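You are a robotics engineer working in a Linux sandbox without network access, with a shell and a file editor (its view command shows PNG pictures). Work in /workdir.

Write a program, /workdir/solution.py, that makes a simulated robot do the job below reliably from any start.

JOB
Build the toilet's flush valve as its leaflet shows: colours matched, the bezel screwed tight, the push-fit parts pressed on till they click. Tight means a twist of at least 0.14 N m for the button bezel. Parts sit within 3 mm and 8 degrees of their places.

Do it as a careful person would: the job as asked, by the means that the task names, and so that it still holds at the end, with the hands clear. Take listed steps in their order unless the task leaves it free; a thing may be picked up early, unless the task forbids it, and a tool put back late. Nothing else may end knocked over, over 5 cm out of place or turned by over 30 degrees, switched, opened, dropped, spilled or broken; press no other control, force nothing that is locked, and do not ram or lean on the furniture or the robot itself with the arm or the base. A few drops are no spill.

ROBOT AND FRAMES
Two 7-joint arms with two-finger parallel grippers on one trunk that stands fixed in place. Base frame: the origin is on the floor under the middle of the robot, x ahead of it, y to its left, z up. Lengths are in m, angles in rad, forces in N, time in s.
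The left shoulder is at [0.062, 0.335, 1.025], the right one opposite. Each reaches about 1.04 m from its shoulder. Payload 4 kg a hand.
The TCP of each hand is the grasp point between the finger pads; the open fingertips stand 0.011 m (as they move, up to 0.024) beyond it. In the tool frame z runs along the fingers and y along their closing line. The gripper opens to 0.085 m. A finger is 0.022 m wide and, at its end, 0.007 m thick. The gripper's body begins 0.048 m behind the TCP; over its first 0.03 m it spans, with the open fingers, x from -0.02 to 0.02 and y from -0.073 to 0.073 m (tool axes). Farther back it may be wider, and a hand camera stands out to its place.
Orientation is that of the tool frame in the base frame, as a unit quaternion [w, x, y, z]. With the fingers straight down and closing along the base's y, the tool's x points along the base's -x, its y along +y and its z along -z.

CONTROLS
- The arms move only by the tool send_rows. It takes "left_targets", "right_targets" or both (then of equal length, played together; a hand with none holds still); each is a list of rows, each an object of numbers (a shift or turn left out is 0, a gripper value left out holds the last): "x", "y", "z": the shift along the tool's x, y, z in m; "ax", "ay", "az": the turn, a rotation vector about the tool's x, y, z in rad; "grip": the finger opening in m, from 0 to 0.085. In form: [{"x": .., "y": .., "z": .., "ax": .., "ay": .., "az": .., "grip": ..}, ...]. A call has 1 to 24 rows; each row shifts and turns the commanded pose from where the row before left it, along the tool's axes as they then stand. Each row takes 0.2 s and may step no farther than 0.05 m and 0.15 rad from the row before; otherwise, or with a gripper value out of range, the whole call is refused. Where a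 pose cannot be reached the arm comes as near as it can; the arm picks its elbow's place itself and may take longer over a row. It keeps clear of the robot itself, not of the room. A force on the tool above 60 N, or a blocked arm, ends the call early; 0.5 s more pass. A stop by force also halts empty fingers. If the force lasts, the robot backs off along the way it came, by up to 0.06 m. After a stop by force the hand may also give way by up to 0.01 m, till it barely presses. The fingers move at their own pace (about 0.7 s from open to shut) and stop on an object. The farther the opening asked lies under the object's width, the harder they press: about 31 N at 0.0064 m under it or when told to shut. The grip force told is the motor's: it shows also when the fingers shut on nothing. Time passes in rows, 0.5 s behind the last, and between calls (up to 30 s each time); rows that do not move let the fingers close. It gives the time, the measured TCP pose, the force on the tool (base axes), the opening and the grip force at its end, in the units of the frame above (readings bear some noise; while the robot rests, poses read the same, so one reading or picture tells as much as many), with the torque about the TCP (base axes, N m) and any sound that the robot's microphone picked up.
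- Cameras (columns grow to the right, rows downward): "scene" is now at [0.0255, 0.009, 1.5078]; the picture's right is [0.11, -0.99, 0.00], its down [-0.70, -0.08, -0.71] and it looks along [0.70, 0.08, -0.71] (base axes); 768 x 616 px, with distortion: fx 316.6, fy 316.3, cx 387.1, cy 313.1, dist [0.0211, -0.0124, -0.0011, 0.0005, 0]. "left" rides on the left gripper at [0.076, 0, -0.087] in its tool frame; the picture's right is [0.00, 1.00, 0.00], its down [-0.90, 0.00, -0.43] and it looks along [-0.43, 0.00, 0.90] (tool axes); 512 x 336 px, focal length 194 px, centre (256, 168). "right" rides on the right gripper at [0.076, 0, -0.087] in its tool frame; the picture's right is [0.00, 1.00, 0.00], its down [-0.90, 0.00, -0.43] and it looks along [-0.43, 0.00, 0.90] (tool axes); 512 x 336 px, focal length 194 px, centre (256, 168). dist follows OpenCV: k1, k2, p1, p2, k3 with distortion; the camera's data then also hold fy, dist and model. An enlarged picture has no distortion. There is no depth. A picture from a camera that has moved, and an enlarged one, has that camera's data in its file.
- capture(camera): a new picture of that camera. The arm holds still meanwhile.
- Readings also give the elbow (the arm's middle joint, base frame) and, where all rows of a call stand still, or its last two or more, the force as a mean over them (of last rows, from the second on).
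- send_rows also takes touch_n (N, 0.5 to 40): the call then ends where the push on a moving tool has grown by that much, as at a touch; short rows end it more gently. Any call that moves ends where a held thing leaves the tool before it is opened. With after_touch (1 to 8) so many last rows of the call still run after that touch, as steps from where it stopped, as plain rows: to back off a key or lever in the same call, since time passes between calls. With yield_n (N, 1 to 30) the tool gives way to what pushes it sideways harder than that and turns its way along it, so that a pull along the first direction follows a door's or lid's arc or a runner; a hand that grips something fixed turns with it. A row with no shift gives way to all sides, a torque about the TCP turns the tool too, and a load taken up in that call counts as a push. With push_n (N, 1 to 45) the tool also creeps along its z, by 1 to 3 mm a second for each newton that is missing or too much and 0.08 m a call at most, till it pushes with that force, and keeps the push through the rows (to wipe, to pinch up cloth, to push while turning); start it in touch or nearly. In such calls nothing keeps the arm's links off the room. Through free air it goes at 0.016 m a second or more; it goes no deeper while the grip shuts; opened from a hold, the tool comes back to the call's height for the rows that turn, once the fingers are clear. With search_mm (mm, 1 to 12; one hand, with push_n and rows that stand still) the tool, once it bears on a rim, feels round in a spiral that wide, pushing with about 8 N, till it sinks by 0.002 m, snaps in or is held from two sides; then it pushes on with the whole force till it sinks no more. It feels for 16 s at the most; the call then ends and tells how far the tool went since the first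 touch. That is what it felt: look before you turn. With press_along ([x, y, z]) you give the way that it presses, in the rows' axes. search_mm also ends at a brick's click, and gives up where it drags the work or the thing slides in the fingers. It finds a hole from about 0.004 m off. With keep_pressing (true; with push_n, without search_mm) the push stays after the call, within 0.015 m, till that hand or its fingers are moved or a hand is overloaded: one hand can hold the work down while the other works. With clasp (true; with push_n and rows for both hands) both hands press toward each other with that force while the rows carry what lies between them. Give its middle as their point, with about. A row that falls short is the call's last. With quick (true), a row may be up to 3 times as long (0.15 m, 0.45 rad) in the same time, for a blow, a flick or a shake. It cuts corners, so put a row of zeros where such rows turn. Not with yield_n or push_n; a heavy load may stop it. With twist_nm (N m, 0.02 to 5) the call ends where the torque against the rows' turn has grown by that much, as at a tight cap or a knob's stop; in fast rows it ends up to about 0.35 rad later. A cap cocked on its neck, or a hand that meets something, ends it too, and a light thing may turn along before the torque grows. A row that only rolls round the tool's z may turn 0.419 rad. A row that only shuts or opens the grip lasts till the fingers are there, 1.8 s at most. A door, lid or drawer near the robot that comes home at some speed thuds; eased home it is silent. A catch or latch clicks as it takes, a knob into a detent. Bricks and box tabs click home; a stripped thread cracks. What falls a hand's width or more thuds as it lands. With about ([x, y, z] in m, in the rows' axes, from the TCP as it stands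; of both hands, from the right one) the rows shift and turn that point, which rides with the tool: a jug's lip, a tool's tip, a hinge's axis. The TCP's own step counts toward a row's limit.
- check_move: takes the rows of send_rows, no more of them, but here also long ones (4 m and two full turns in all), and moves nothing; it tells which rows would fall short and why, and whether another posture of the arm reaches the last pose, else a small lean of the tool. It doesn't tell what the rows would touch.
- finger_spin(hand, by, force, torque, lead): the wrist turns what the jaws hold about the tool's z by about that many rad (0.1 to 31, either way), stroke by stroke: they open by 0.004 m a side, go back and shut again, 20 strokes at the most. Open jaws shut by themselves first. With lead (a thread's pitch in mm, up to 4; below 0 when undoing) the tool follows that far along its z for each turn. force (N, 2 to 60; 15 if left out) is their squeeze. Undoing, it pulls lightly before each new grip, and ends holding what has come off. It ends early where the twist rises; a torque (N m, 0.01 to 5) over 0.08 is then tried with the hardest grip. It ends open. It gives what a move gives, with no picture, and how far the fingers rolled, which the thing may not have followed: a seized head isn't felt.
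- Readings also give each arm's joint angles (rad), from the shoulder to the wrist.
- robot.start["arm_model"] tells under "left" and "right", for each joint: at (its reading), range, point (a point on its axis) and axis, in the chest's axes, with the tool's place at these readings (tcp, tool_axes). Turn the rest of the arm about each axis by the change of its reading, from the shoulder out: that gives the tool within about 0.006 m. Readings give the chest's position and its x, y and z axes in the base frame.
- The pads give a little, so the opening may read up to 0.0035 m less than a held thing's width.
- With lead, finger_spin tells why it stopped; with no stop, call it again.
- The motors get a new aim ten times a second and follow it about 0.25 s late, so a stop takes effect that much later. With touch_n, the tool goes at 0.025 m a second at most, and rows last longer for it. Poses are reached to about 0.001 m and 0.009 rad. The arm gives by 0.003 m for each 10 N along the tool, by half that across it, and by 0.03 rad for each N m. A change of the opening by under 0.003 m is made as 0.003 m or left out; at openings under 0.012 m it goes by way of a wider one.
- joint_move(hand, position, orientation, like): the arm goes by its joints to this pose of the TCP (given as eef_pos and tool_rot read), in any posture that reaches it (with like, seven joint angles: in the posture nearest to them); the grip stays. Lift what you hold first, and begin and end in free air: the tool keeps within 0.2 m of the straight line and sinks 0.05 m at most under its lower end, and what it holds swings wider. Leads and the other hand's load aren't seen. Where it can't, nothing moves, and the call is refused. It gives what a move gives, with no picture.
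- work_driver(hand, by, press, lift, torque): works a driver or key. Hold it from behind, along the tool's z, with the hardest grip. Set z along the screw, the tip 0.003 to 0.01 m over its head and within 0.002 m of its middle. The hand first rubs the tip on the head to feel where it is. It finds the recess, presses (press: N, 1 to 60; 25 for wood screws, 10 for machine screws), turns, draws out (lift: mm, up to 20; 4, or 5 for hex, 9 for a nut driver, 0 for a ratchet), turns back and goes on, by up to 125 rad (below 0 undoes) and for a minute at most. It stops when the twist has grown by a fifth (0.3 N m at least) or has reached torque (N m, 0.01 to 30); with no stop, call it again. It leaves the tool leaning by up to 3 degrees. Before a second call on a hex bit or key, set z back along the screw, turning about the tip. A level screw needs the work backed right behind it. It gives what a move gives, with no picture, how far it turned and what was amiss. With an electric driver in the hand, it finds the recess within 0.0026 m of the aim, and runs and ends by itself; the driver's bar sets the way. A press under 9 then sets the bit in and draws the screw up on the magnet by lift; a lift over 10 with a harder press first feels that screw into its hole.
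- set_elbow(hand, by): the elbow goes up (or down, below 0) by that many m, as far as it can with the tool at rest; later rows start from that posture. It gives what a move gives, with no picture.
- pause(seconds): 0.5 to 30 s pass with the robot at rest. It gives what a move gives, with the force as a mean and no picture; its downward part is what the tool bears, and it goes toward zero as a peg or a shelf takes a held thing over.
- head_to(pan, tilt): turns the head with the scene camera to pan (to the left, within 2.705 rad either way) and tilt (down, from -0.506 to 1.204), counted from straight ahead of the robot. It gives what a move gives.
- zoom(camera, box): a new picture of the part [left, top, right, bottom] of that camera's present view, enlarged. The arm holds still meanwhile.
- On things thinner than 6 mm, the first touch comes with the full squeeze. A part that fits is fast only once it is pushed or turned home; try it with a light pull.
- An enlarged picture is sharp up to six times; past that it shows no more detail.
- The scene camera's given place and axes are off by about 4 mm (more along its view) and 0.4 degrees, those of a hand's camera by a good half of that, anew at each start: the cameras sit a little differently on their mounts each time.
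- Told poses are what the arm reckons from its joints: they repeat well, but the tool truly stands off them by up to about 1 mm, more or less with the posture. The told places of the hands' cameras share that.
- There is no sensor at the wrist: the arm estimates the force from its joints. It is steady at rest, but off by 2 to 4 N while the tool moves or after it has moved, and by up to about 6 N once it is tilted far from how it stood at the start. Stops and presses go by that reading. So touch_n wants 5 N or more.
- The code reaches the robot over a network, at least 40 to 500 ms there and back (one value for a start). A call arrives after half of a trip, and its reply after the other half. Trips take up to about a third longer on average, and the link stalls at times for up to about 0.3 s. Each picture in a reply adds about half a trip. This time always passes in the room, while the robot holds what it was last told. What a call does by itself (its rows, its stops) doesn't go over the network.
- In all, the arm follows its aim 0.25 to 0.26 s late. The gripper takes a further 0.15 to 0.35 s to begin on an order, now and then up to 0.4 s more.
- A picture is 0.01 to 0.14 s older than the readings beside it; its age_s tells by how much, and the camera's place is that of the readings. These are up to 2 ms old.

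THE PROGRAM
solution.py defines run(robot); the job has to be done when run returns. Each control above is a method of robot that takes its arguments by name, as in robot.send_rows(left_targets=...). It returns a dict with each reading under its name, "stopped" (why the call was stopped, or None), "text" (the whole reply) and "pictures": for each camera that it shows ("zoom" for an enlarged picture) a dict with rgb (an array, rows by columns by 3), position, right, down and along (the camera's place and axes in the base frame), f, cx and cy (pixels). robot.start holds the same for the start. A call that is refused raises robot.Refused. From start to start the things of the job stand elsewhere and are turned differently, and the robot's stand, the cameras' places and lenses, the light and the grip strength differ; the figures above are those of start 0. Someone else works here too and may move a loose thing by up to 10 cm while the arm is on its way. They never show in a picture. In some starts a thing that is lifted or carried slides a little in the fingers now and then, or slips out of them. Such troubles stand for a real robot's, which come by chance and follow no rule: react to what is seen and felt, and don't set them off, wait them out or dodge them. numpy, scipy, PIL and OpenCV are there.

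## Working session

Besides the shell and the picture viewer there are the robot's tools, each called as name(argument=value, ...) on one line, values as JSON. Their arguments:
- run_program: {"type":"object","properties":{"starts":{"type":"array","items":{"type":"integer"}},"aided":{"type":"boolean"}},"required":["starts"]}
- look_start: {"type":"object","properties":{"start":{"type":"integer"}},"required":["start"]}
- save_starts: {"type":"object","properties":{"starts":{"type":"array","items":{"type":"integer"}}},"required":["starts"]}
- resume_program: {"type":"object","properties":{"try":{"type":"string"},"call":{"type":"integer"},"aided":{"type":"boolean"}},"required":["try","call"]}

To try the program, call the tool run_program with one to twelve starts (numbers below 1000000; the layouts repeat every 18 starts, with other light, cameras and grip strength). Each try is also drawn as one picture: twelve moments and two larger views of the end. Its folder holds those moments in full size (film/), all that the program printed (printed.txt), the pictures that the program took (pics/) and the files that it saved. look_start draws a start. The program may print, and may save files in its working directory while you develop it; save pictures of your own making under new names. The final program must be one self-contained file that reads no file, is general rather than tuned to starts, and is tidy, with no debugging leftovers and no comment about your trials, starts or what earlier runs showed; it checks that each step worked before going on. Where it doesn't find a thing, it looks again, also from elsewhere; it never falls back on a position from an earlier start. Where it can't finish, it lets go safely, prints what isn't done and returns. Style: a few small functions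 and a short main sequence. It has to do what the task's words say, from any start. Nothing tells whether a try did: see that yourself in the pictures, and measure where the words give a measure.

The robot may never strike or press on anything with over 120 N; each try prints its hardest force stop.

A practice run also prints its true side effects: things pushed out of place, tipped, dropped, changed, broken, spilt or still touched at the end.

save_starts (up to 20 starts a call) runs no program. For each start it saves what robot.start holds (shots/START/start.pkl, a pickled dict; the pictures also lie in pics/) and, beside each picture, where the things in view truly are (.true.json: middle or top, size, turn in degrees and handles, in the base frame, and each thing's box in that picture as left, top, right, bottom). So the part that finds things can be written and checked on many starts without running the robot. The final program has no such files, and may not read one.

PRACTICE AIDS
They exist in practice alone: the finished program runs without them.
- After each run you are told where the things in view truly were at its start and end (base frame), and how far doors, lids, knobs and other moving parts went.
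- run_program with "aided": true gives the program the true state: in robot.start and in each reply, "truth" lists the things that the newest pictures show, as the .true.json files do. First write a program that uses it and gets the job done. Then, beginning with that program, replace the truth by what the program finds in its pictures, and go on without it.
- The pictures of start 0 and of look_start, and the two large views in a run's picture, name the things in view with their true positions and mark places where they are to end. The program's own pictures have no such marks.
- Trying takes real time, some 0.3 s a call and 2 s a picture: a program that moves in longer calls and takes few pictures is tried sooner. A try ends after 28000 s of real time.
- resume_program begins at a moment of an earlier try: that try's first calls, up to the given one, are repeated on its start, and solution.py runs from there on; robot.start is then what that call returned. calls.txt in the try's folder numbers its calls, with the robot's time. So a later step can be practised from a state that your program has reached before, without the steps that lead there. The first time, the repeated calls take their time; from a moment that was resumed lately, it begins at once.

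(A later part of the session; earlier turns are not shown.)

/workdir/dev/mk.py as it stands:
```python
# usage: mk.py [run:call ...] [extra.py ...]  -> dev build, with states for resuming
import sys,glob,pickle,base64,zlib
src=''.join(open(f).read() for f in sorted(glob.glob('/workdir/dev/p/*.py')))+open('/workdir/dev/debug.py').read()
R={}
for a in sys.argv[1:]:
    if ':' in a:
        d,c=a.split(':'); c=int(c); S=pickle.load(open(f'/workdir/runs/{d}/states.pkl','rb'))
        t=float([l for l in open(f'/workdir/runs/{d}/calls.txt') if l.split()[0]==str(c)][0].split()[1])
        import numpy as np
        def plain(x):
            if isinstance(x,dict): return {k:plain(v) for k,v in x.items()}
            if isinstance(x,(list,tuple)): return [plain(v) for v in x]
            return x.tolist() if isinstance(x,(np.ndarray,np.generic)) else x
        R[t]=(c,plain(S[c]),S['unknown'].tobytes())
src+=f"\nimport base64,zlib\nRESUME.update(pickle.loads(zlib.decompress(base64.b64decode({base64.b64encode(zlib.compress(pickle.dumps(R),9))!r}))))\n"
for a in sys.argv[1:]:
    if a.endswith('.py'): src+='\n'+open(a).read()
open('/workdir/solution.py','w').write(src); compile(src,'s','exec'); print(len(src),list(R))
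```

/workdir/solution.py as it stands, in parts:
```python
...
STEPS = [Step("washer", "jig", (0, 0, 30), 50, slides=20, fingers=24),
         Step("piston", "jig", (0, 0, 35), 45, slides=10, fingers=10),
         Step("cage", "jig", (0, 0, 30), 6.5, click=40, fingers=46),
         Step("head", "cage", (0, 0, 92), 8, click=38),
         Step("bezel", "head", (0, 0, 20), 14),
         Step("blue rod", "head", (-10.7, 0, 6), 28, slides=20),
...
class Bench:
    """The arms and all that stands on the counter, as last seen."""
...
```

View /workdir/runs/055_start3003/film.png

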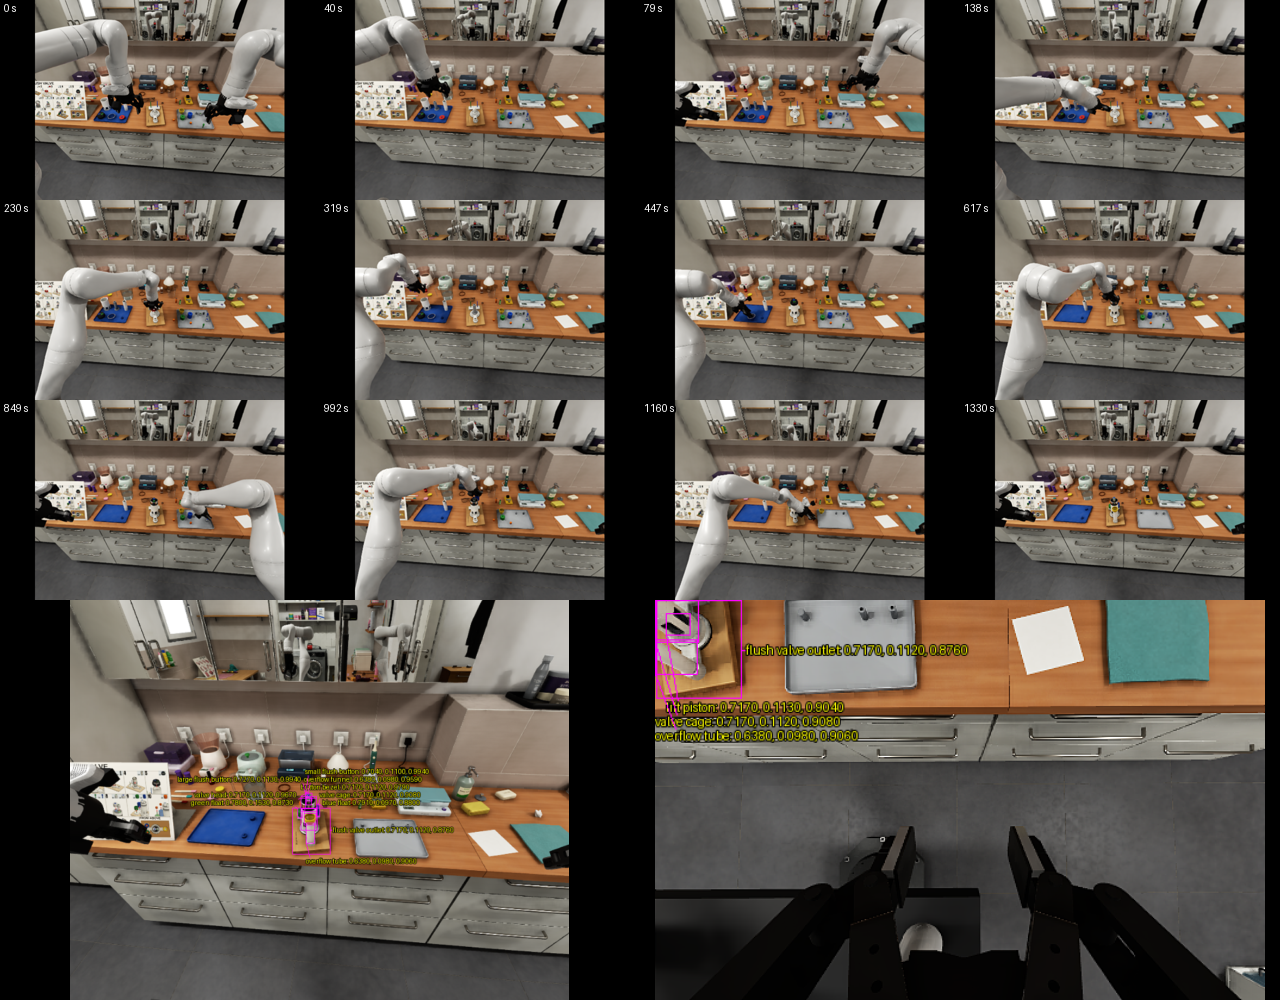

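```bash
cd /workdir; ls runs/055_start3003 runs/055_start3003/film; ls runs/055_start3003/pics | tail -8; head -c 1500 runs/055_start3003/calls.txt; tail -5 runs/055_start3003/calls.txt | cut -c1-300
```

```text
runs/055_start3003:
calls.txt
film
film.png
pics
printed.txt
solution.py

runs/055_start3003/film:
00_0s.png
01_40s.png
02_79s.png
03_138s.png
04_230s.png
05_319s.png
06_447s.png
07_617s.png
08_849s.png
09_992s.png
10_1160s.png
11_1330s.png
886_zoom.json
886_zoom.png
889_zoom.json
889_zoom.png
906_zoom.json
906_zoom.png
908_zoom.json
908_zoom.png
1 1.1 s pause
2 1.1 s capture
3 2.2 s pause
4 2.3 s capture
5 3.1 s send_rows
6 4.1 s send_rows
7 9.4 s send_rows
8 10.6 s send_rows
9 15.0 s joint_move
10 20.4 s send_rows
11 21.6 s send_rows
12 24.2 s joint_move
13 25.0 s send_rows
14 28.6 s send_rows
15 29.6 s pause
16 29.7 s zoom
17 31.1 s send_rows
18 32.1 s pause
19 32.2 s zoom
20 33.6 s send_rows
21 34.7 s pause
22 34.7 s zoom
23 37.1 s send_rows
24 38.1 s pause
25 38.2 s zoom
26 39.6 s send_rows
27 40.7 s pause
28 40.7 s zoom
29 42.1 s send_rows
30 43.2 s pause
31 43.2 s zoom
32 45.4 s send_rows
33 46.5 s pause
34 46.5 s zoom
35 48.7 s send_rows
36 49.7 s pause
37 49.8 s zoom
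38 51.2 s send_rows
39 52.3 s pause
40 52.3 s zoom
41 55.3 s send_rows
42 62.9 s joint_move
43 63.6 s send_rows
44 67.2 s send_rows
45 68.2 s pause
46 68.3 s zoom
47 70.5 s send_rows
48 71.5 s pause
49 71.6 s zoom
50 73.6 s send_rows
51 74.7 s pause
52 74.7 s zoom
53 76.3 s send_rows
54 77.4 s pause
55 77.4 s zoom
56 78.9 s send_rows
57 80.0 s pause
58 80.1 s zoom
59 82.8 s send_rows
60 83.9 s pause
61 84.0 s zoom
62 86.1 s send_rows
63 87.2 s pause
64 87.3 s zoom
65 88.8 s send_rows
66 89.9 s pause
67 89.9 s zoom
68 92.7 s send_rows
69 93.8 s pause
70 93.8 s zoom
71 95.0 s send_rows
72 97.7 s joint_move
73 121.4 s send_rows
74 122.7 s pause
75 122.7 s zoom
76 124.7 s send_rows
77 125.8 s pause
78 125.8 s zoom
79 129.8 s send_rows
80 130.9 s pause
81 130.9 s zoom
82 133.1 s send_rows
83 134.1 s pause
84 134.2 s zoom
85 138.2 s send_rows
86 139.2 852 1321.3 s zoom
853 1322.9 s send_rows
854 1324.0 s send_rows
855 1328.2 s send_rows
856 1330.4 s joint_move
```

```bash
cd /workdir; cat > /tmp/last.py <<'E'
import sys,glob,re
from PIL import Image
n=int(sys.argv[1]); ims=[]
for r in sys.argv[2:]:
    fs=sorted(glob.glob(f'/workdir/runs/{r}/pics/*.png'),key=lambda f:int(re.findall(r'(\d+)_\w+\.png',f)[0]))
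    ims.append([Image.open(f).convert('RGB').resize((400,262)) for f in [fs[i] for i in eval(sys.stdin.readline() or '[-2,-1]')]] if n==0 else [Image.open(f).convert('RGB').resize((400,262)) for f in fs[-n:]])
flat=[i for r in ims for i in r]; c=4; W=Image.new('RGB',(400*c,262*((len(flat)+c-1)//c)))
for k,i in enumerate(flat): W.paste(i,(400*(k%c),262*(k//c)))
W.save('/tmp/a.png')
E
python /tmp/last.py 12 055_start3003
```

```text
(no output)
```

View /tmp/a.png

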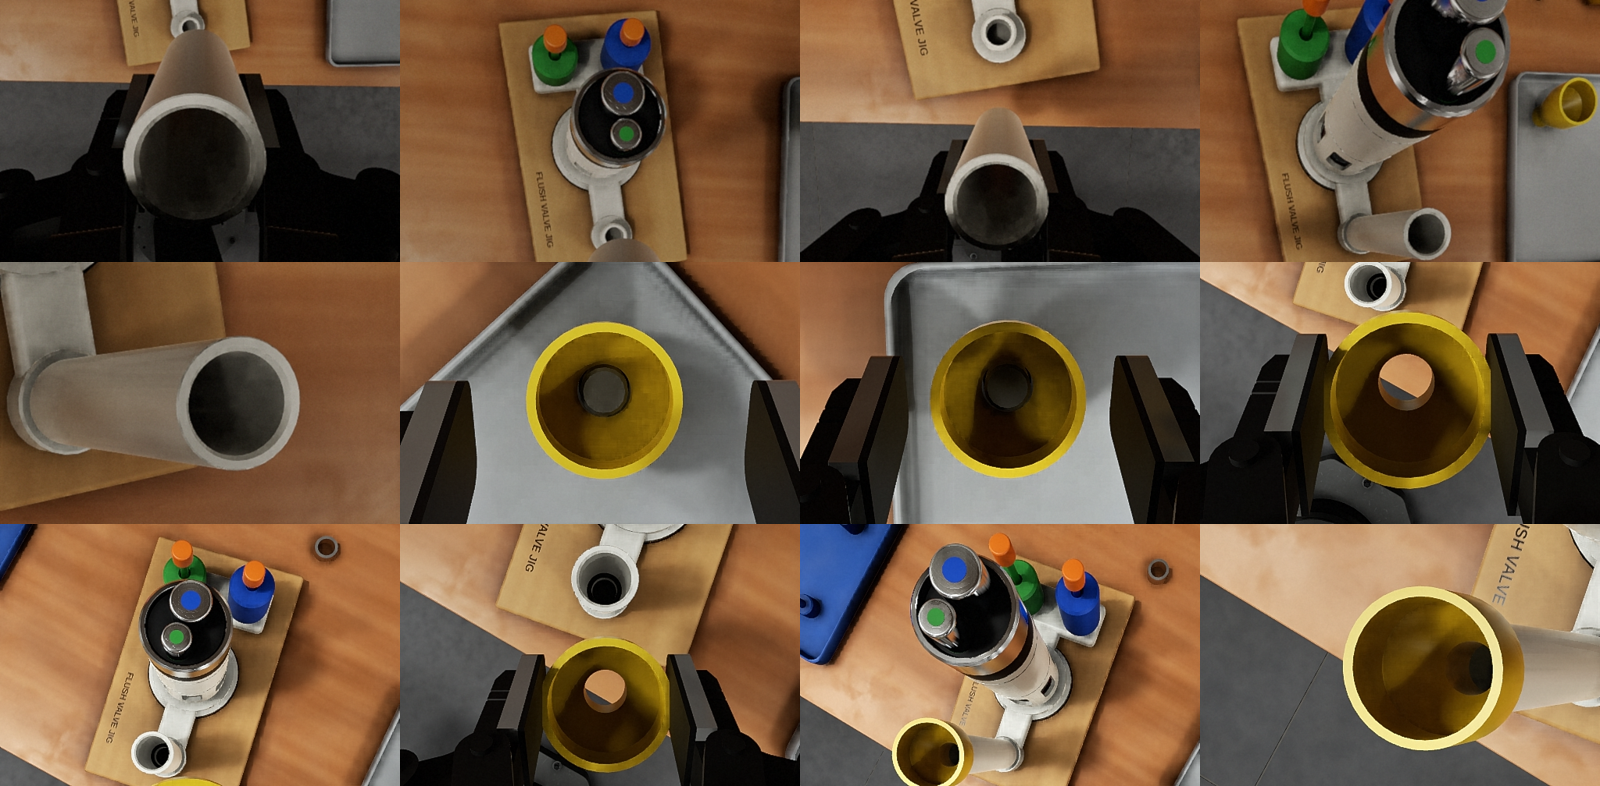

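run_program(starts=[6006,7007,8008,9009,10010])

```text
start 6006: the program ran to its end; ended at 1375 s after 850 calls; force stops 0; side effects: none; picture: runs/056_start6006/film.png
truly, at the start (base frame, m): flush valve outlet middle [0.515, -0.033, 0.876], turned -129.0 degrees; seal washer middle [0.478, 0.187, 0.843], turned -91.0 degrees; lift piston middle [0.566, 0.248, 0.873], turned -42.0 degrees; blue float middle [0.574, -0.386, 0.854], turned -90.0 degrees; blue push rod middle [0.524, -0.396, 0.852], turned 40.0 degrees; green float middle [0.518, -0.24, 0.843], turned 100.0 degrees; green push rod middle [0.448, -0.415, 0.852], turned -109.0 degrees; valve cage middle [0.582, 0.356, 0.882], turned -91.0 degrees; valve head middle [0.48, 0.357, 0.849], turned -91.0 degrees; button bezel middle [0.479, 0.272, 0.841], turned -91.0 degrees; overflow tube middle [0.58, 0.186, 0.879], turned -91.0 degrees; overflow funnel middle [0.463, -0.23, 0.846], turned 86.0 degrees; float stop middle [0.526, -0.353, 0.838], turned -57.0 degrees; float stop middle [0.46, -0.367, 0.838], turned -39.0 degrees; large flush button middle [0.523, -0.507, 0.842], turned 0.0 degrees; small flush button middle [0.457, -0.502, 0.842], turned 165.0 degrees
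truly, at the end (base frame, m): flush valve outlet middle [0.515, -0.032, 0.876], turned -129.0 degrees; seal washer middle [0.515, -0.033, 0.86], turned -81.0 degrees; lift piston middle [0.516, -0.033, 0.904], turned -97.0 degrees; blue float middle [0.581, 0.004, 0.88], turned -145.0 degrees; blue push rod middle [0.522, -0.025, 0.976], turned 49.0 degrees; green float middle [0.537, 0.04, 0.873], turned -169.0 degrees; green push rod middle [0.506, -0.043, 0.976], turned -95.0 degrees; valve cage middle [0.515, -0.032, 0.908], turned -90.0 degrees; valve head middle [0.515, -0.032, 0.967], turned -131.0 degrees; button bezel middle [0.515, -0.032, 0.979], turned -176.0 degrees; overflow tube middle [0.465, -0.095, 0.906], turned -79.0 degrees; overflow funnel middle [0.465, -0.095, 0.959], turned 130.0 degrees; float stop middle [0.581, 0.005, 0.923], turned 47.0 degrees; float stop middle [0.537, 0.04, 0.923], turned -133.0 degrees; large flush button middle [0.522, -0.025, 0.994], turned 141.0 degrees; small flush button middle [0.506, -0.043, 0.994], turned 137.0 degrees
The valve is built.

start 7007: the program ran to its end; ended at 1747 s after 996 calls; force stops 0; side effects: none; picture: runs/056_start7007/film.png
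truly, at the start (base frame, m): flush valve outlet middle [0.588, -0.031, 0.876], turned 113.0 degrees; seal washer middle [0.508, 0.186, 0.843], turned -94.0 degrees; lift piston middle [0.615, 0.264, 0.873], turned -94.0 degrees; blue float middle [0.563, -0.231, 0.85], turned -143.0 degrees; blue push rod middle [0.679, -0.471, 0.833], turned -32.0 degrees; green float middle [0.57, -0.335, 0.847], turned 6.0 degrees; green push rod middle [0.472, -0.508, 0.852], turned -147.0 degrees; valve cage middle [0.62, 0.349, 0.882], turned -94.0 degrees; valve head middle [0.532, 0.349, 0.849], turned 99.0 degrees; button bezel middle [0.513, 0.271, 0.841], turned -94.0 degrees; overflow tube middle [0.623, 0.155, 0.879], turned 0.0 degrees; overflow funnel middle [0.624, -0.34, 0.85], turned 176.0 degrees; float stop middle [0.519, -0.301, 0.838], turned -124.0 degrees; float stop middle [0.588, -0.388, 0.838], turned -34.0 degrees; large flush button middle [0.647, -0.389, 0.842], turned 8.0 degrees; small flush button middle [0.577, -0.472, 0.842], turned 149.0 degrees
truly, at the end (base frame, m): flush valve outlet middle [0.588, -0.032, 0.876], turned 112.0 degrees; seal washer middle [0.589, -0.032, 0.86], turned 172.0 degrees; lift piston middle [0.588, -0.032, 0.904], turned -169.0 degrees; blue float middle [0.589, -0.107, 0.88], turned -137.0 degrees; blue push rod middle [0.591, -0.041, 0.976], turned 75.0 degrees; green float middle [0.641, -0.086, 0.873], turned 129.0 degrees; valve cage middle [0.588, -0.032, 0.908], turned 174.0 degrees; valve head middle [0.588, -0.032, 0.967], turned 108.0 degrees; button bezel middle [0.588, -0.032, 0.979], turned 18.0 degrees; overflow tube middle [0.558, 0.042, 0.906], turned -28.0 degrees; overflow funnel middle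 [0.558, 0.042, 0.959], turned 146.0 degrees; float stop middle [0.589, -0.107, 0.923], turned -82.0 degrees; float stop middle [0.641, -0.086, 0.923], turned -143.0 degrees; large flush button middle [0.591, -0.041, 0.994], turned 108.0 degrees; small flush button middle [0.584, -0.019, 0.994], turned -37.0 degrees; flush valve leaflet middle [0.556, 0.63, 0.961], turned -90.0 degrees
bezel: it is not where it was seen
The valve is built.

start 8008: the program ran to its end; ended at 2430 s after 1247 calls; force stops 0; side effects: none; picture: runs/056_start8008/film.png
truly, at the start (base frame, m): flush valve outlet middle [0.554, -0.055, 0.876], turned -123.0 degrees; seal washer middle [0.51, 0.15, 0.843], turned -89.0 degrees; lift piston middle [0.574, 0.221, 0.873], turned -165.0 degrees; blue float middle [0.572, -0.377, 0.854], turned -11.0 degrees; blue push rod middle [0.502, -0.509, 0.852], turned 94.0 degrees; green float middle [0.542, -0.31, 0.847], turned -3.0 degrees; green push rod middle [0.55, -0.503, 0.852], turned -71.0 degrees; valve cage middle [0.604, 0.139, 0.882], turned -29.0 degrees; valve head middle [0.524, 0.331, 0.849], turned -70.0 degrees; button bezel middle [0.508, 0.235, 0.841], turned -89.0 degrees; overflow tube middle [0.639, 0.211, 0.879], turned -128.0 degrees; overflow funnel middle [0.63, -0.331, 0.85], turned -99.0 degrees; float stop middle [0.57, -0.234, 0.834], turned -119.0 degrees; float stop middle [0.499, -0.379, 0.838], turned -99.0 degrees; large flush button middle [0.536, -0.421, 0.842], turned -4.0 degrees; small flush button middle [0.575, -0.428, 0.842], turned 155.0 degrees
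truly, at the end (base frame, m): flush valve outlet middle [0.555, -0.038, 0.876], turned 148.0 degrees; seal washer middle [0.555, -0.039, 0.86], turned 145.0 degrees; lift piston middle [0.555, -0.039, 0.904], turned 111.0 degrees; blue float middle [0.598, -0.1, 0.88], turned -31.0 degrees; green float middle [0.629, -0.053, 0.873], turned 102.0 degrees; valve cage middle [0.555, -0.038, 0.908], turned 125.0 degrees; valve head middle [0.555, -0.038, 0.967], turned 145.0 degrees; button bezel middle [0.555, -0.038, 0.979], turned 130.0 degrees; overflow tube middle [0.487, 0.005, 0.906], turned -177.0 degrees; overflow funnel middle [0.487, 0.005, 0.959], turned -140.0 degrees; float stop middle [0.629, -0.052, 0.923], turned -22.0 degrees; float stop middle [0.599, -0.1, 0.923], turned -149.0 degrees; large flush button middle [0.564, -0.044, 0.994], turned -36.0 degrees; small flush button middle [0.544, -0.03, 0.994], turned -156.0 degrees; flush valve leaflet middle [0.572, 0.61, 0.961], turned -91.0 degrees; valve fittings tray middle [0.557, -0.413, 0.84], turned -99.0 degrees
bezel: the head does not show under it
bezel: the head does not show under it
bezel: the head does not show under it
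bezel: the head does not show under it
bezel: the head went far round, and the jig may have turned along
The valve is built.

start 9009: the program ran to its end; ended at 1367 s after 836 calls; force stops 0; side effects: none; picture: runs/056_start9009/film.png
truly, at the start (base frame, m): flush valve outlet middle [0.603, 0.029, 0.876], turned 73.0 degrees; seal washer middle [0.572, 0.279, 0.843], turned -89.0 degrees; lift piston middle [0.674, 0.365, 0.873], turned -89.0 degrees; blue float middle [0.596, -0.268, 0.854], turned 12.0 degrees; blue push rod middle [0.689, -0.273, 0.852], turned -118.0 degrees; green float middle [0.609, -0.2, 0.847], turned -90.0 degrees; green push rod middle [0.544, -0.38, 0.852], turned 107.0 degrees; valve cage middle [0.685, 0.438, 0.86], turned 45.0 degrees; valve head middle [0.571, 0.449, 0.849], turned -89.0 degrees; button bezel middle [0.563, 0.367, 0.841], turned 87.0 degrees; overflow tube middle [0.674, 0.28, 0.879], turned -89.0 degrees; overflow funnel middle [0.672, -0.22, 0.85], turned -28.0 degrees; float stop middle [0.552, -0.215, 0.838], turned -90.0 degrees; float stop middle [0.589, -0.131, 0.834], turned 116.0 degrees; large flush button middle [0.675, -0.399, 0.842], turned -79.0 degrees; small flush button middle [0.611, -0.375, 0.842], turned -114.0 degrees
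truly, at the end (base frame, m): flush valve outlet middle [0.604, 0.029, 0.876], turned 73.0 degrees; seal washer middle [0.604, 0.028, 0.86], turned -87.0 degrees; lift piston middle [0.604, 0.028, 0.904], turned -146.0 degrees; blue float middle [0.557, -0.031, 0.88], turned 33.0 degrees; blue push rod middle [0.601, 0.019, 0.976], turned -102.0 degrees; green float middle [0.61, -0.046, 0.873], turned 33.0 degrees; green push rod middle [0.608, 0.042, 0.976], turned 59.0 degrees; valve cage middle [0.604, 0.029, 0.908], turned 71.0 degrees; valve head middle [0.604, 0.029, 0.967], turned 71.0 degrees; button bezel middle [0.604, 0.029, 0.979], turned 95.0 degrees; overflow tube middle [0.627, 0.105, 0.906], turned 144.0 degrees; overflow funnel middle [0.627, 0.105, 0.959], turned -64.0 degrees; float stop middle [0.557, -0.03, 0.923], turned -76.0 degrees; float stop middle [0.61, -0.047, 0.923], turned 60.0 degrees; large flush button middle [0.601, 0.019, 0.994], turned 44.0 degrees; small flush button middle [0.608, 0.042, 0.994], turned 48.0 degrees
The valve is built.

start 10010: the program ran to its end; ended at 1499 s after 922 calls; force stops 0; side effects: none; picture: runs/056_start10010/film.png
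truly, at the start (base frame, m): flush valve outlet middle [0.572, 0.041, 0.876], turned -18.0 degrees; seal washer middle [0.518, 0.258, 0.843], turned -90.0 degrees; lift piston middle [0.643, 0.337, 0.873], turned -11.0 degrees; blue float middle [0.625, -0.268, 0.854], turned -89.0 degrees; blue push rod middle [0.491, -0.28, 0.852], turned 175.0 degrees; green float middle [0.539, -0.253, 0.847], turned -50.0 degrees; green push rod middle [0.485, -0.221, 0.852], turned -153.0 degrees; valve cage middle [0.621, 0.428, 0.882], turned -90.0 degrees; valve head middle [0.519, 0.428, 0.849], turned -90.0 degrees; button bezel middle [0.518, 0.343, 0.841], turned -90.0 degrees; overflow tube middle [0.592, 0.233, 0.879], turned -118.0 degrees; overflow funnel middle [0.63, -0.205, 0.85], turned -89.0 degrees; float stop middle [0.599, -0.133, 0.834], turned 14.0 degrees; float stop middle [0.511, -0.182, 0.838], turned -2.0 degrees; large flush button middle [0.582, -0.328, 0.842], turned 135.0 degrees; small flush button middle [0.587, -0.416, 0.842], turned -54.0 degrees
truly, at the end (base frame, m): flush valve outlet middle [0.572, 0.041, 0.876], turned -19.0 degrees; seal washer middle [0.573, 0.041, 0.86], turned -89.0 degrees; lift piston middle [0.572, 0.04, 0.904], turned -59.0 degrees; blue float middle [0.516, 0.09, 0.88], turned 159.0 degrees; blue push rod middle [0.564, 0.044, 0.976], turned 89.0 degrees; green float middle [0.497, 0.036, 0.873], turned -45.0 degrees; green push rod middle [0.586, 0.035, 0.976], turned -136.0 degrees; valve cage middle [0.572, 0.041, 0.908], turned -113.0 degrees; valve head middle [0.573, 0.04, 0.967], turned -21.0 degrees; button bezel middle [0.573, 0.04, 0.979], turned -78.0 degrees; overflow tube middle [0.648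, 0.015, 0.906], turned 132.0 degrees; overflow funnel middle [0.648, 0.015, 0.959], turned -49.0 degrees; float stop middle [0.497, 0.036, 0.923], turned 14.0 degrees; float stop middle [0.515, 0.09, 0.923], turned 1.0 degrees; large flush button middle [0.564, 0.044, 0.994], turned 96.0 degrees; small flush button middle [0.586, 0.035, 0.994], turned 27.0 degrees
head: it is not where it was seen
The valve is built.
```

```bash
cd /workdir; cat runs/056_start8008/printed.txt; ls runs/056_start8008/pics/*.png | wc -l; awk '{print $1,$2,$4}' runs/056_start8008/calls.txt | grep -n "zoom" | awk -F: '{print $2}' | awk '{printf "%s@%s ", $1,$2}' | cut -c1-4000; ls runs/056_start8008/pics/*.png | xargs -n1 basename | sed 's/_zoom.png//' | tr '\n' ' '
```

```text
bezel: the head does not show under it
bezel: the head does not show under it
bezel: the head does not show under it
bezel: the head does not show under it
bezel: the head went far round, and the jig may have turned along
The valve is built.
280
16@43.2 19@46.6 22@50.2 25@54.6 28@58.0 31@61.4 34@65.2 37@68.4 40@71.8 46@88.5 49@91.8 52@95.7 55@99.0 58@103.0 61@107.7 64@111.1 67@114.6 70@118.5 75@148.3 78@152.5 81@157.6 84@161.8 87@167.7 92@180.2 95@184.2 98@189.3 101@193.5 104@199.4 110@247.5 114@253.7 121@266.3 123@269.6 126@274.2 136@290.4 138@292.2 144@309.7 148@316.0 155@331.5 157@334.4 160@338.6 170@356.1 172@357.9 178@380.3 182@387.9 189@402.5 191@405.4 194@410.1 210@433.6 212@435.6 218@453.2 222@458.8 229@474.1 231@477.7 234@483.0 253@508.5 255@510.4 261@534.8 265@541.3 272@554.4 274@557.3 277@562.5 287@577.6 289@579.7 296@597.6 302@607.3 310@622.9 318@638.5 326@654.0 334@669.6 342@685.2 350@700.8 358@716.7 366@732.5 374@746.4 377@749.5 380@752.5 388@770.3 391@774.9 394@778.9 397@782.2 400@786.9 403@791.1 406@794.4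 409@799.2 412@803.2 418@814.3 421@817.6 424@821.0 427@825.1 430@828.3 433@831.6 436@835.5 439@839.5 442@842.8 447@873.5 449@875.6 452@908.6 454@910.8 459@921.9 465@931.9 473@947.4 481@962.5 489@979.5 492@982.8 495@986.9 498@990.0 501@993.3 504@997.2 507@1000.5 510@1004.6 513@1008.5 519@1020.5 522@1024.5 525@1028.5 528@1031.6 531@1036.3 534@1040.4 537@1043.8 540@1048.3 543@1052.3 548@1077.1 550@1079.1 553@1113.1 555@1115.1 560@1125.7 566@1135.5 574@1151.4 582@1166.6 590@1181.5 598@1199.7 601@1203.0 604@1206.9 607@1211.3 610@1215.5 613@1219.5 616@1223.6 619@1226.8 622@1230.1 628@1248.1 631@1252.1 634@1256.0 637@1259.3 640@1262.6 643@1266.6 646@1270.0 649@1273.4 652@1278.1 657@1304.2 659@1306.3 662@1339.2 664@1341.1 669@1352.4 675@1362.5 683@1377.7 691@1395.0 694@1399.7 697@1403.7 700@1407.1 703@1411.8 706@1415.2 709@1419.2 712@1423.8 715@1427.8 721@1438.8 724@1442.0 727@1446.1 730@1451.2 733@1455.0 736@1458.2 739@1462.3 742@1465.7 745@1469.8 750@1502.3 752@1504.3 755@1537.9 757@1539.8 762@1551.8 768@1560.5 771@1563.7 780@1580.1 783@1584.1 786@1588.0 789@1591.3 792@1594.6 795@1599.2 798@1603.2 801@1606.5 804@1611.2 810@1622.2 813@1626.2 816@1629.5 819@1633.5 822@1637.5 825@1640.8 828@1644.2 831@1648.8 834@1653.0 839@1677.6 841@1679.6 844@1713.2 846@1715.2 851@1727.9 857@1734.7 862@1743.1 864@1745.1 870@1762.2 874@1770.2 881@1784.7 883@1787.3 886@1792.3 896@1807.0 898@1809.1 904@1825.4 908@1835.1 915@1849.4 917@1851.9 920@1857.1 930@1871.1 932@1873.1 938@1890.5 942@1896.5 949@1910.5 951@1913.2 954@1918.2 966@1935.9 968@1938.1 974@1954.3 978@1960.1 985@1973.6 987@1976.4 990@1981.9 1002@2001.2 1004@2003.3 1010@2020.0 1014@2025.8 1021@2041.3 1023@2044.3 1026@2050.4 1036@2067.8 1038@2070.0 1043@2084.0 1047@2089.8 1054@2103.8 1056@2106.9 1059@2112.5 1069@2127.7 1071@2129.8 1077@2146.5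 1081@2153.5 1088@2166.5 1090@2168.6 1093@2175.4 1107@2194.8 1109@2196.9 1115@2211.7 1119@2217.6 1126@2230.2 1128@2232.6 1131@2238.8 1145@2257.3 1147@2259.5 1153@2277.1 1157@2283.1 1164@2300.0 1166@2302.9 1169@2308.6 1183@2330.0 1185@2332.2 1190@2346.2 1194@2352.4 1201@2366.2 1203@2369.5 1206@2374.7 1241@2419.7 1243@2421.9 
000_left.png 000_right.png 000_scene.png 002_left.png 004_right.png 022 025 029 033 036 040 044 047 051 059 062 066 069 073 077 080 084 087 094 097 1001 1005 1012 1014 1017 101 1029 1031 1037 1042 1049 104 1051 1054 1066 1068 1074 1078 1085 1087 108 1090 1101 1103 1108 1112 1119 1121 1124 1134 1136 1142 1146 114 1153 1155 1159 1173 1175 117 1181 1185 1192 1194 1197 1211 1213 1219 121 1223 1231 1233 1236 124 1250 1252 1257 1261 1268 1270 1273 128 1309 1311 136 140 148 150 154 165 167 174 178 186 188 191 202 204 211 216 223 225 229 246 248 254 259 266 268 272 292 294 300 305 312 314 317 328 330 337 344 352 361 369 378 386 395 403 411 420 423 426 434 437 441 444 447 450 453 456 459 465 468 472 475 478 481 484 487 490 496 498 501 503 509 515 523 531 540 543 546 549 552 555 558 561 564 570 574 577 580 583 586 589 592 595 601 603 606 608 613 620 628 636 644 653 656 659 662 665 668 671 674 677 683 686 689 693 696 699 702 705 708 713 715 719 721 726 732 740 748 751 754 757 761 764 767 770 773 779 782 785 788 791 794 797 800 803 809 811 814 816 821 827 830 840 843 846 849 852 855 858 861 864 870 873 876 879 882 885 888 891 894 900 902 905 907 912 918 923 925 931 936 943 945 948 958 960 966 970 977 979 982 993 995 
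```

View /workdir/runs/056_start8008/film.png

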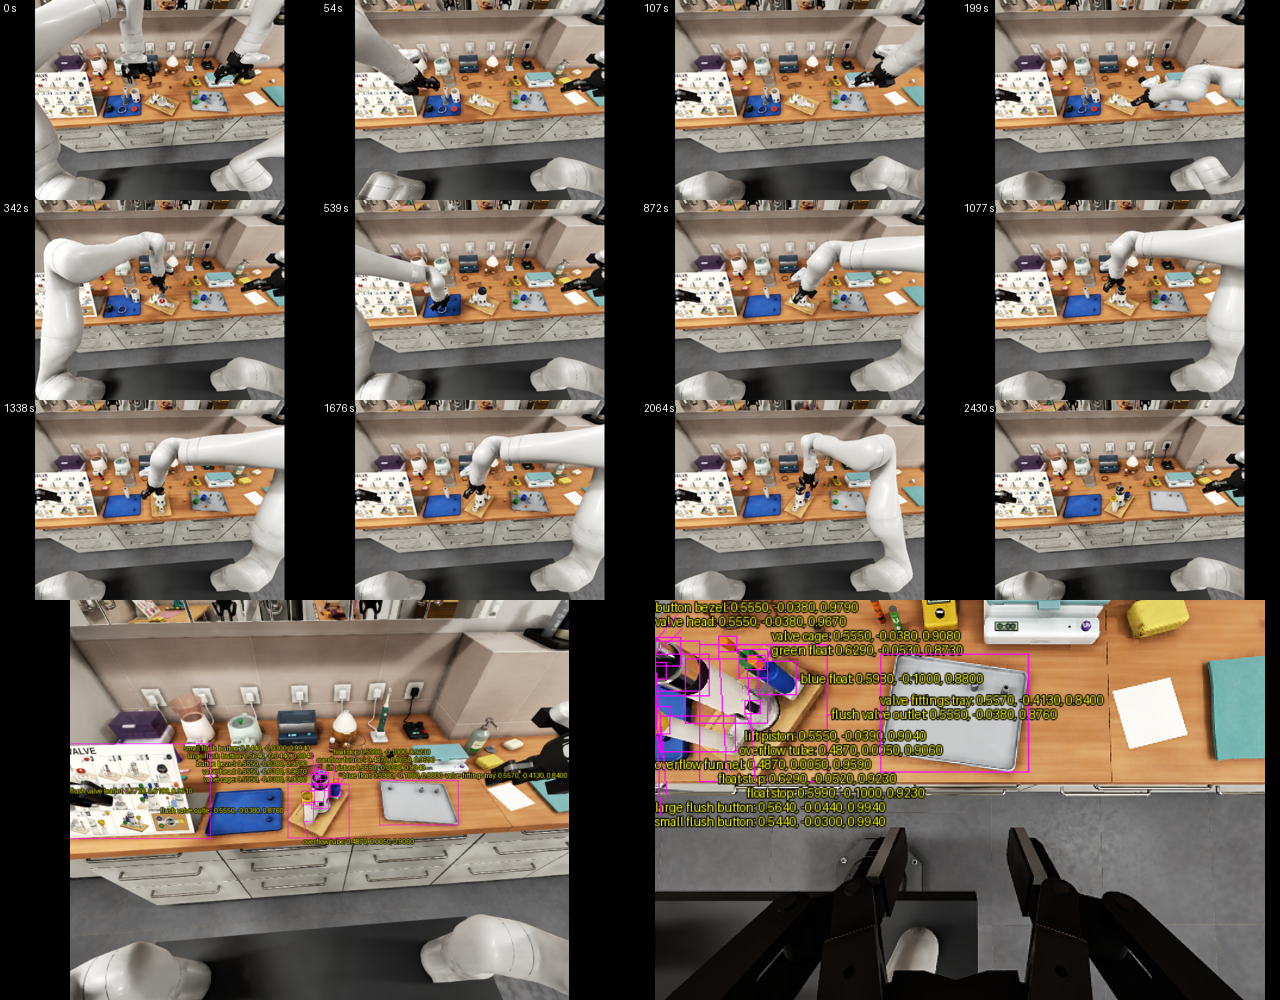

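```bash
cd /workdir; cat > /tmp/g.py <<'E'
import sys,glob
from PIL import Image,ImageDraw
r=sys.argv[1]; c=int(sys.argv[2]); w=1600//c; h=w*336//512; ids=sys.argv[3:]
W=Image.new('RGB',(w*c,h*((len(ids)+c-1)//c)))
for k,i in enumerate(ids):
    im=Image.open(f'/workdir/runs/{r}/pics/{int(i):03d}_zoom.png').convert('RGB').resize((w,h)); ImageDraw.Draw(im).text((3,3),i,fill=(255,255,0)); W.paste(im,(w*(k%c),h*(k//c)))
W.save('/tmp/a.png')
E
python /tmp/g.py 056_start8008 5 328 330 337 344 352 361 369 378 386 395 403 411 420 423 426 501 503 509 515 523 531 540 606 608 613 620 628 636 644 719 721 726 732 740 814 816 821 827 830 918; cat runs/056_start8008/pics/426_zoom.json | head -c 900
```

```text
{"position": [0.5874, -0.1242, 1.0801], "right": [-0.9053, -0.4248, -0.0002], "down": [-0.3847, 0.8195, 0.4247], "along": [-0.1802, 0.3846, -0.9054], "f": 581.7, "cx": 256.5, "cy": 36.1, "age_s": 0.106}
```

View /tmp/a.png

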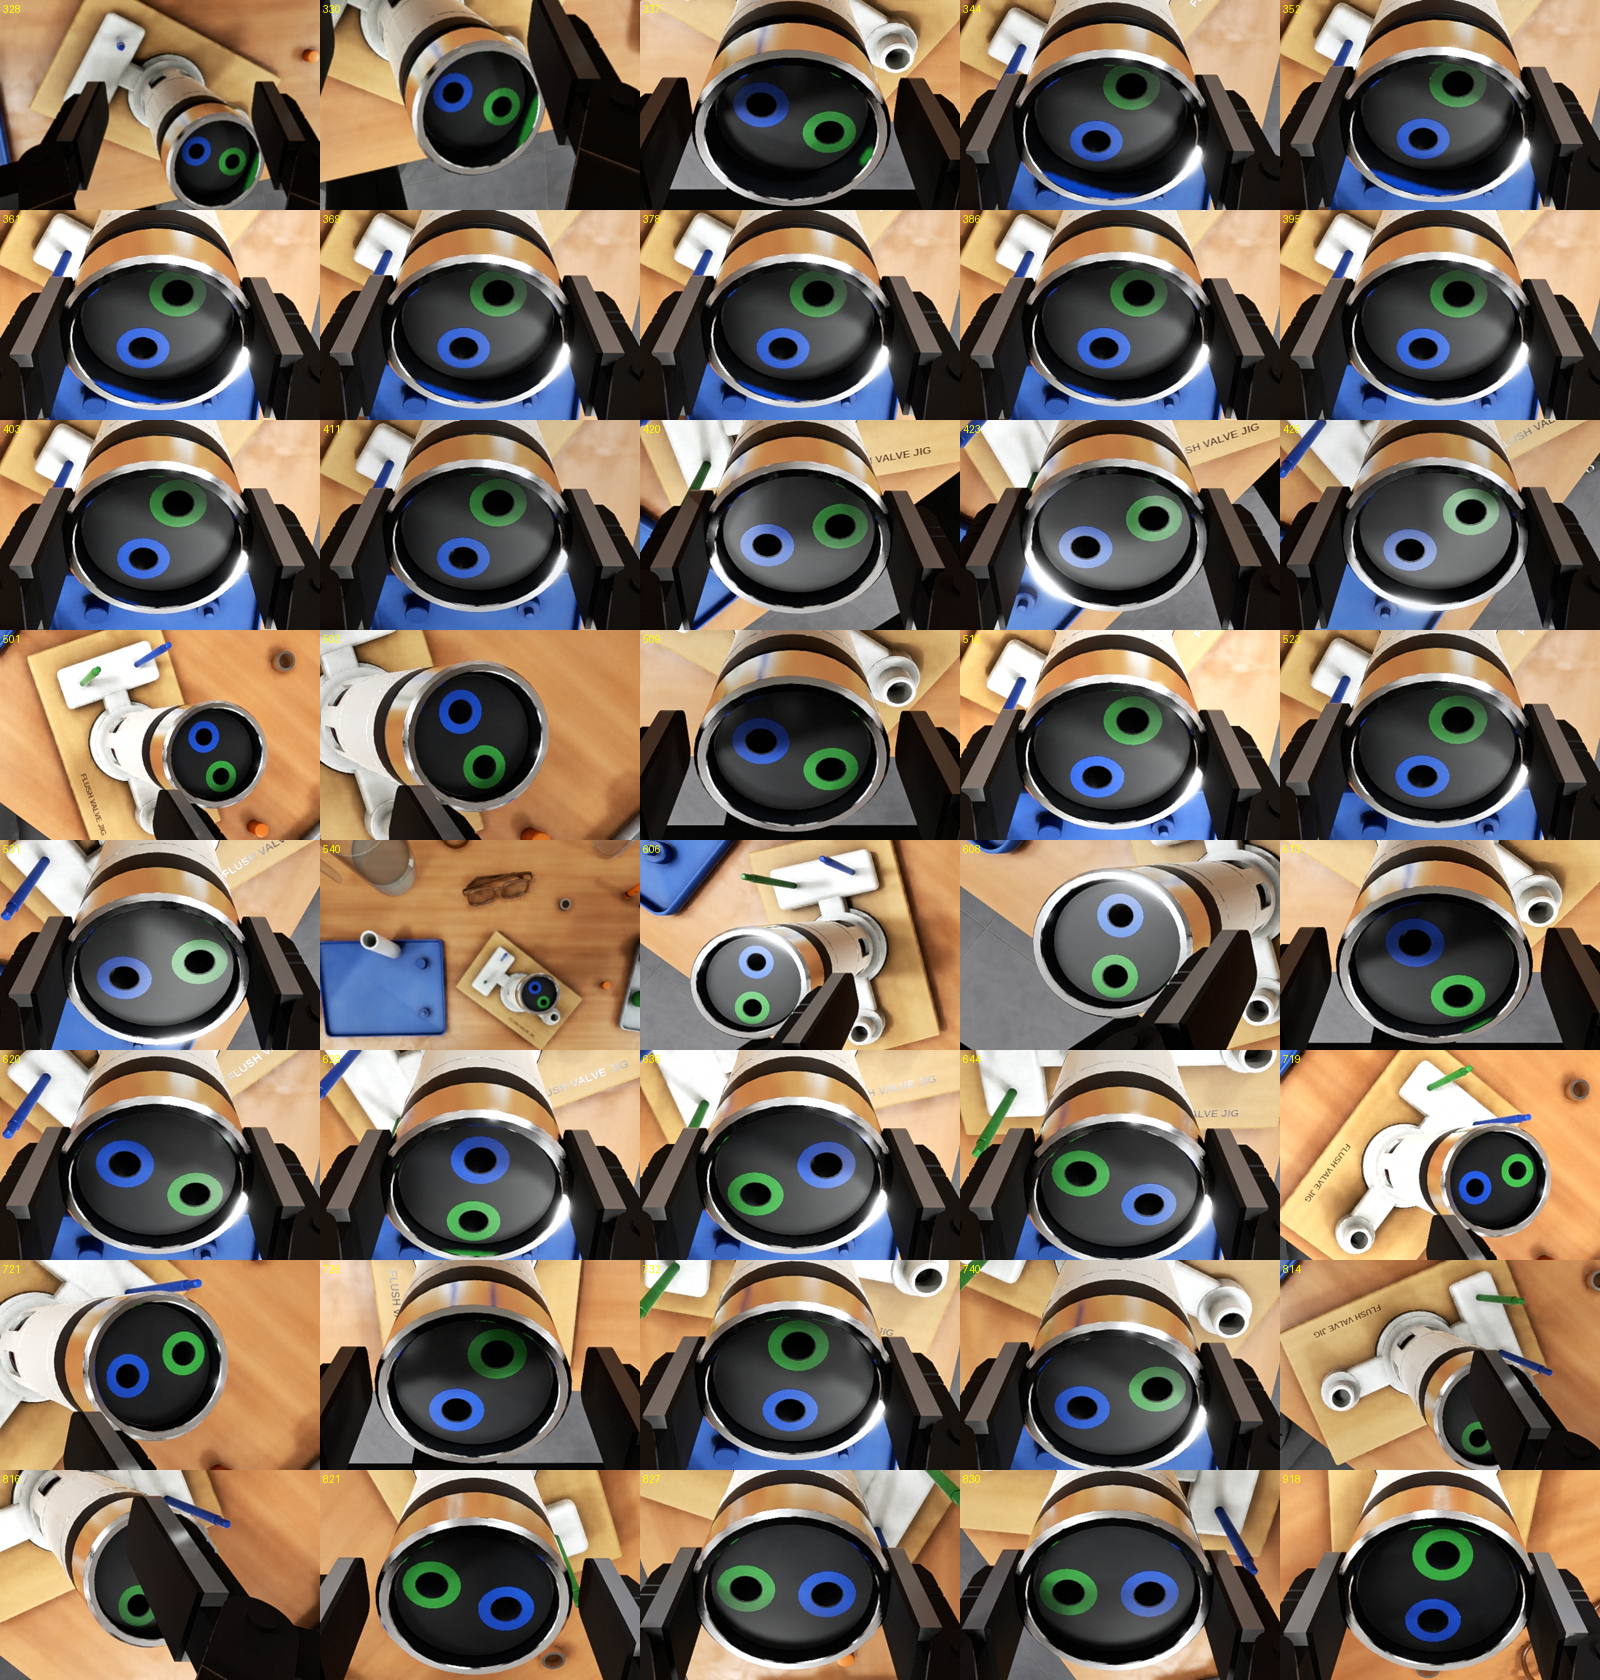

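```bash
cd /workdir; cp solution.py dev/final_056.py; cp -r dev/p dev/p_056; cat > dev/upto_bezel.py <<'E'
STEPS_ALL = STEPS
_binit0 = Bench.__init__
def _binit1(self, robot): _binit0(self, robot); self.todo = self.todo[:5]
Bench.__init__ = _binit1
E
python dev/mk.py dev/upto_bezel.py; cat dev/lib.py
```

```text
91846 []
import glob,pickle,sys,time
exec(''.join(open(f).read() for f in sorted(glob.glob('/workdir/dev/p/*.py'))))
NAMES={'washer':'seal washer','piston':'lift piston','cage':'valve cage','head':'valve head','bezel':'button bezel','blue rod':'blue push rod','green rod':'green push rod','large button':'large flush button','small button':'small flush button','blue float':'blue float','green float':'green float','stop':'float stop','tube':'overflow tube','funnel':'overflow funnel'}
def mkview(p,mount=None):
    if isinstance(p['tool'],tuple): p['tool']=frame(*p['tool'])
    v=View(p,np.eye(4) if mount is None else mount,Thing(hand_blocks(p.get('width',0.085)),p['tool'])); v.rgb=p['rgb']; return v
def draw(v,things,sc=2,screens=(),gamma=0.7,crop=None):
    im=cv2.resize((255*(v.rgb/255.)**gamma).astype(np.uint8),None,fx=sc,fy=sc,interpolation=cv2.INTER_CUBIC)
    for t in things:
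        P,_=t.edges(v.eye,(v.hand,*screens))
        if len(P):
            for u in (v.pixels(P)+0.5)*sc-0.5:
                if np.abs(u).max()<1e4: cv2.circle(im,tuple((u*16).round().astype(int)),int(16*1.1),(255,0,255),-1,cv2.LINE_AA,4)
    if crop is not None:
        c=((v.pixels(things[0].cloud().mean(0))+.5)*sc); im=cv2.getRectSubPix(im,crop,(float(c[0]),float(c[1])))
    return im
def sheet(ims,cols,out='/tmp/a.png'):
    h=max(i.shape[0] for i in ims); w=max(i.shape[1] for i in ims); W=np.zeros((h*((len(ims)+cols-1)//cols),w*cols,3),np.uint8)
    for k,i in enumerate(ims): W[k//cols*h:k//cols*h+i.shape[0],k%cols*w:k%cols*w+i.shape[1]]=i
    cv2.imwrite(out,W[...,::-1])
def label(im,s): cv2.putText(im,s,(3,14),0,0.45,(0,255,255),1,cv2.LINE_AA); return im
def corners(pairs,reach=1.0):
    """pairs: (thing, view); prints per profile corner and side the measured offsets"""
    th0=pairs[0][0]
    for si,sh in enumerate(th0.shapes):
        if not isinstance(sh,Turned): continue
        R=[]
        for th,v in pairs:
            P,A,O,C=v.match(th,reach*MM); L=local(th.pose,P)-sh.at; a=A@th.pose[:3,:3]
            r=np.hypot(L[:,0],L[:,1]); R.append(np.c_[r,L[:,2],(a[:,:2]*L[:,:2]).sum(1)/r,a[:,2],O,C])
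        R=np.concatenate(R); out=[]
        for (r,z),run in zip(sh.start,sh.run):
            m=(np.abs(R[:,0]-r)<1e-6)&(np.abs(R[:,1]-z)<1e-6)
            if m.sum()>5:
                s=robust_step(R[m,2:4]*.003,R[m,4],R[m,5],.3*MM,np.zeros(2))*3
                out.append(f"({r*1e3:.1f},{z*1e3:.1f})->({r*1e3+s[0]:.2f},{z*1e3+s[1]:.2f}) n{m.sum()} c{R[m,5].mean():.2f}")
            d=R[:,:2]-[r,z]; t=d@run/(run@run); m=(t>1e-3)&(t<.999)&(np.abs(d[:,0]*run[1]-d[:,1]*run[0])<1e-9)
            if m.sum()>3: out.append(f"side({r*1e3:.1f},{z*1e3:.1f}) {np.median(R[m,4]*np.sign(R[m,2]))*1e3:+.2f} n{m.sum()} c{R[m,5].mean():.2f}")
        print('  ',sh.colour,sh.at*1e3,' | '.join(out))
np.set_printoptions(suppress=True,linewidth=170)
def loadrun(d):
    P=pickle.load(open(f'/workdir/runs/{d}/pics.pkl','rb')); T={}
    for p in P:
        for t in p.get('truth') or []: T[t['name']+str(t['centre'])]=t
    return P,list(T.values())
def rgbof(p):
    if p['rgb'].ndim<3: p['rgb']=cv2.imdecode(p['rgb'],1)
    return p['rgb']
def pview(p,mount=None): rgbof(p); return mkview(p,p['mount'].copy() if mount is None else mount)
def thing(k,pose): return Thing(JIG if k=='jig' else SHAPES.get(k,[]),pose)
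def states(d): return pickle.load(open(f'/workdir/runs/{d}/states.pkl','rb'))
```

resume_program(try="056_start8008", call=0, aided=true)

```text
refused: call: 1 to 1247 in that try
```

run_program(starts=[8008], aided=true)

```text
start 8008: the program ran to its end; ended at 1174 s after 625 calls; force stops 0; side effects: none; picture: runs/057_start8008/film.png
truly, at the start (base frame, m): flush valve outlet middle [0.554, -0.055, 0.876], turned -123.0 degrees; seal washer middle [0.51, 0.15, 0.843], turned -89.0 degrees; lift piston middle [0.574, 0.221, 0.873], turned -165.0 degrees; blue float middle [0.572, -0.377, 0.854], turned -11.0 degrees; blue push rod middle [0.502, -0.509, 0.852], turned 94.0 degrees; green float middle [0.542, -0.31, 0.847], turned -3.0 degrees; green push rod middle [0.55, -0.503, 0.852], turned -71.0 degrees; valve cage middle [0.604, 0.139, 0.882], turned -29.0 degrees; valve head middle [0.524, 0.331, 0.849], turned -70.0 degrees; button bezel middle [0.508, 0.235, 0.841], turned -89.0 degrees; overflow tube middle [0.639, 0.211, 0.879], turned -128.0 degrees; overflow funnel middle [0.63, -0.331, 0.85], turned -99.0 degrees; float stop middle [0.57, -0.234, 0.834], turned -119.0 degrees; float stop middle [0.499, -0.379, 0.838], turned -99.0 degrees; large flush button middle [0.536, -0.421, 0.842], turned -4.0 degrees; small flush button middle [0.575, -0.428, 0.842], turned 155.0 degrees
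truly, at the end (base frame, m): flush valve outlet middle [0.555, -0.053, 0.876], turned -123.0 degrees; seal washer middle [0.555, -0.054, 0.86], turned -135.0 degrees; lift piston middle [0.555, -0.054, 0.904], turned -180.0 degrees; blue float middle [0.572, -0.377, 0.854], turned -11.0 degrees; blue push rod middle [0.502, -0.509, 0.852], turned 94.0 degrees; green float middle [0.542, -0.31, 0.847], turned -3.0 degrees; green push rod middle [0.55, -0.503, 0.852], turned -71.0 degrees; valve cage middle [0.555, -0.053, 0.908], turned -16.0 degrees; valve head middle [0.555, -0.053, 0.967], turned -127.0 degrees; button bezel middle [0.555, -0.053, 0.979], turned 35.0 degrees; overflow tube middle [0.639, 0.21, 0.879], turned -128.0 degrees; overflow funnel middle [0.63, -0.331, 0.85], turned -99.0 degrees; float stop middle [0.57, -0.234, 0.834], turned -119.0 degrees; float stop middle [0.499, -0.379, 0.838], turned -99.0 degrees; large flush button middle [0.536, -0.421, 0.842], turned -4.0 degrees; small flush button middle [0.575, -0.428, 0.842], turned 155.0 degrees
bezel: it is not on the jig
bezel: the head does not show under it
The valve is built.
MB 621 cpu 195 pics 141 last bezel
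```

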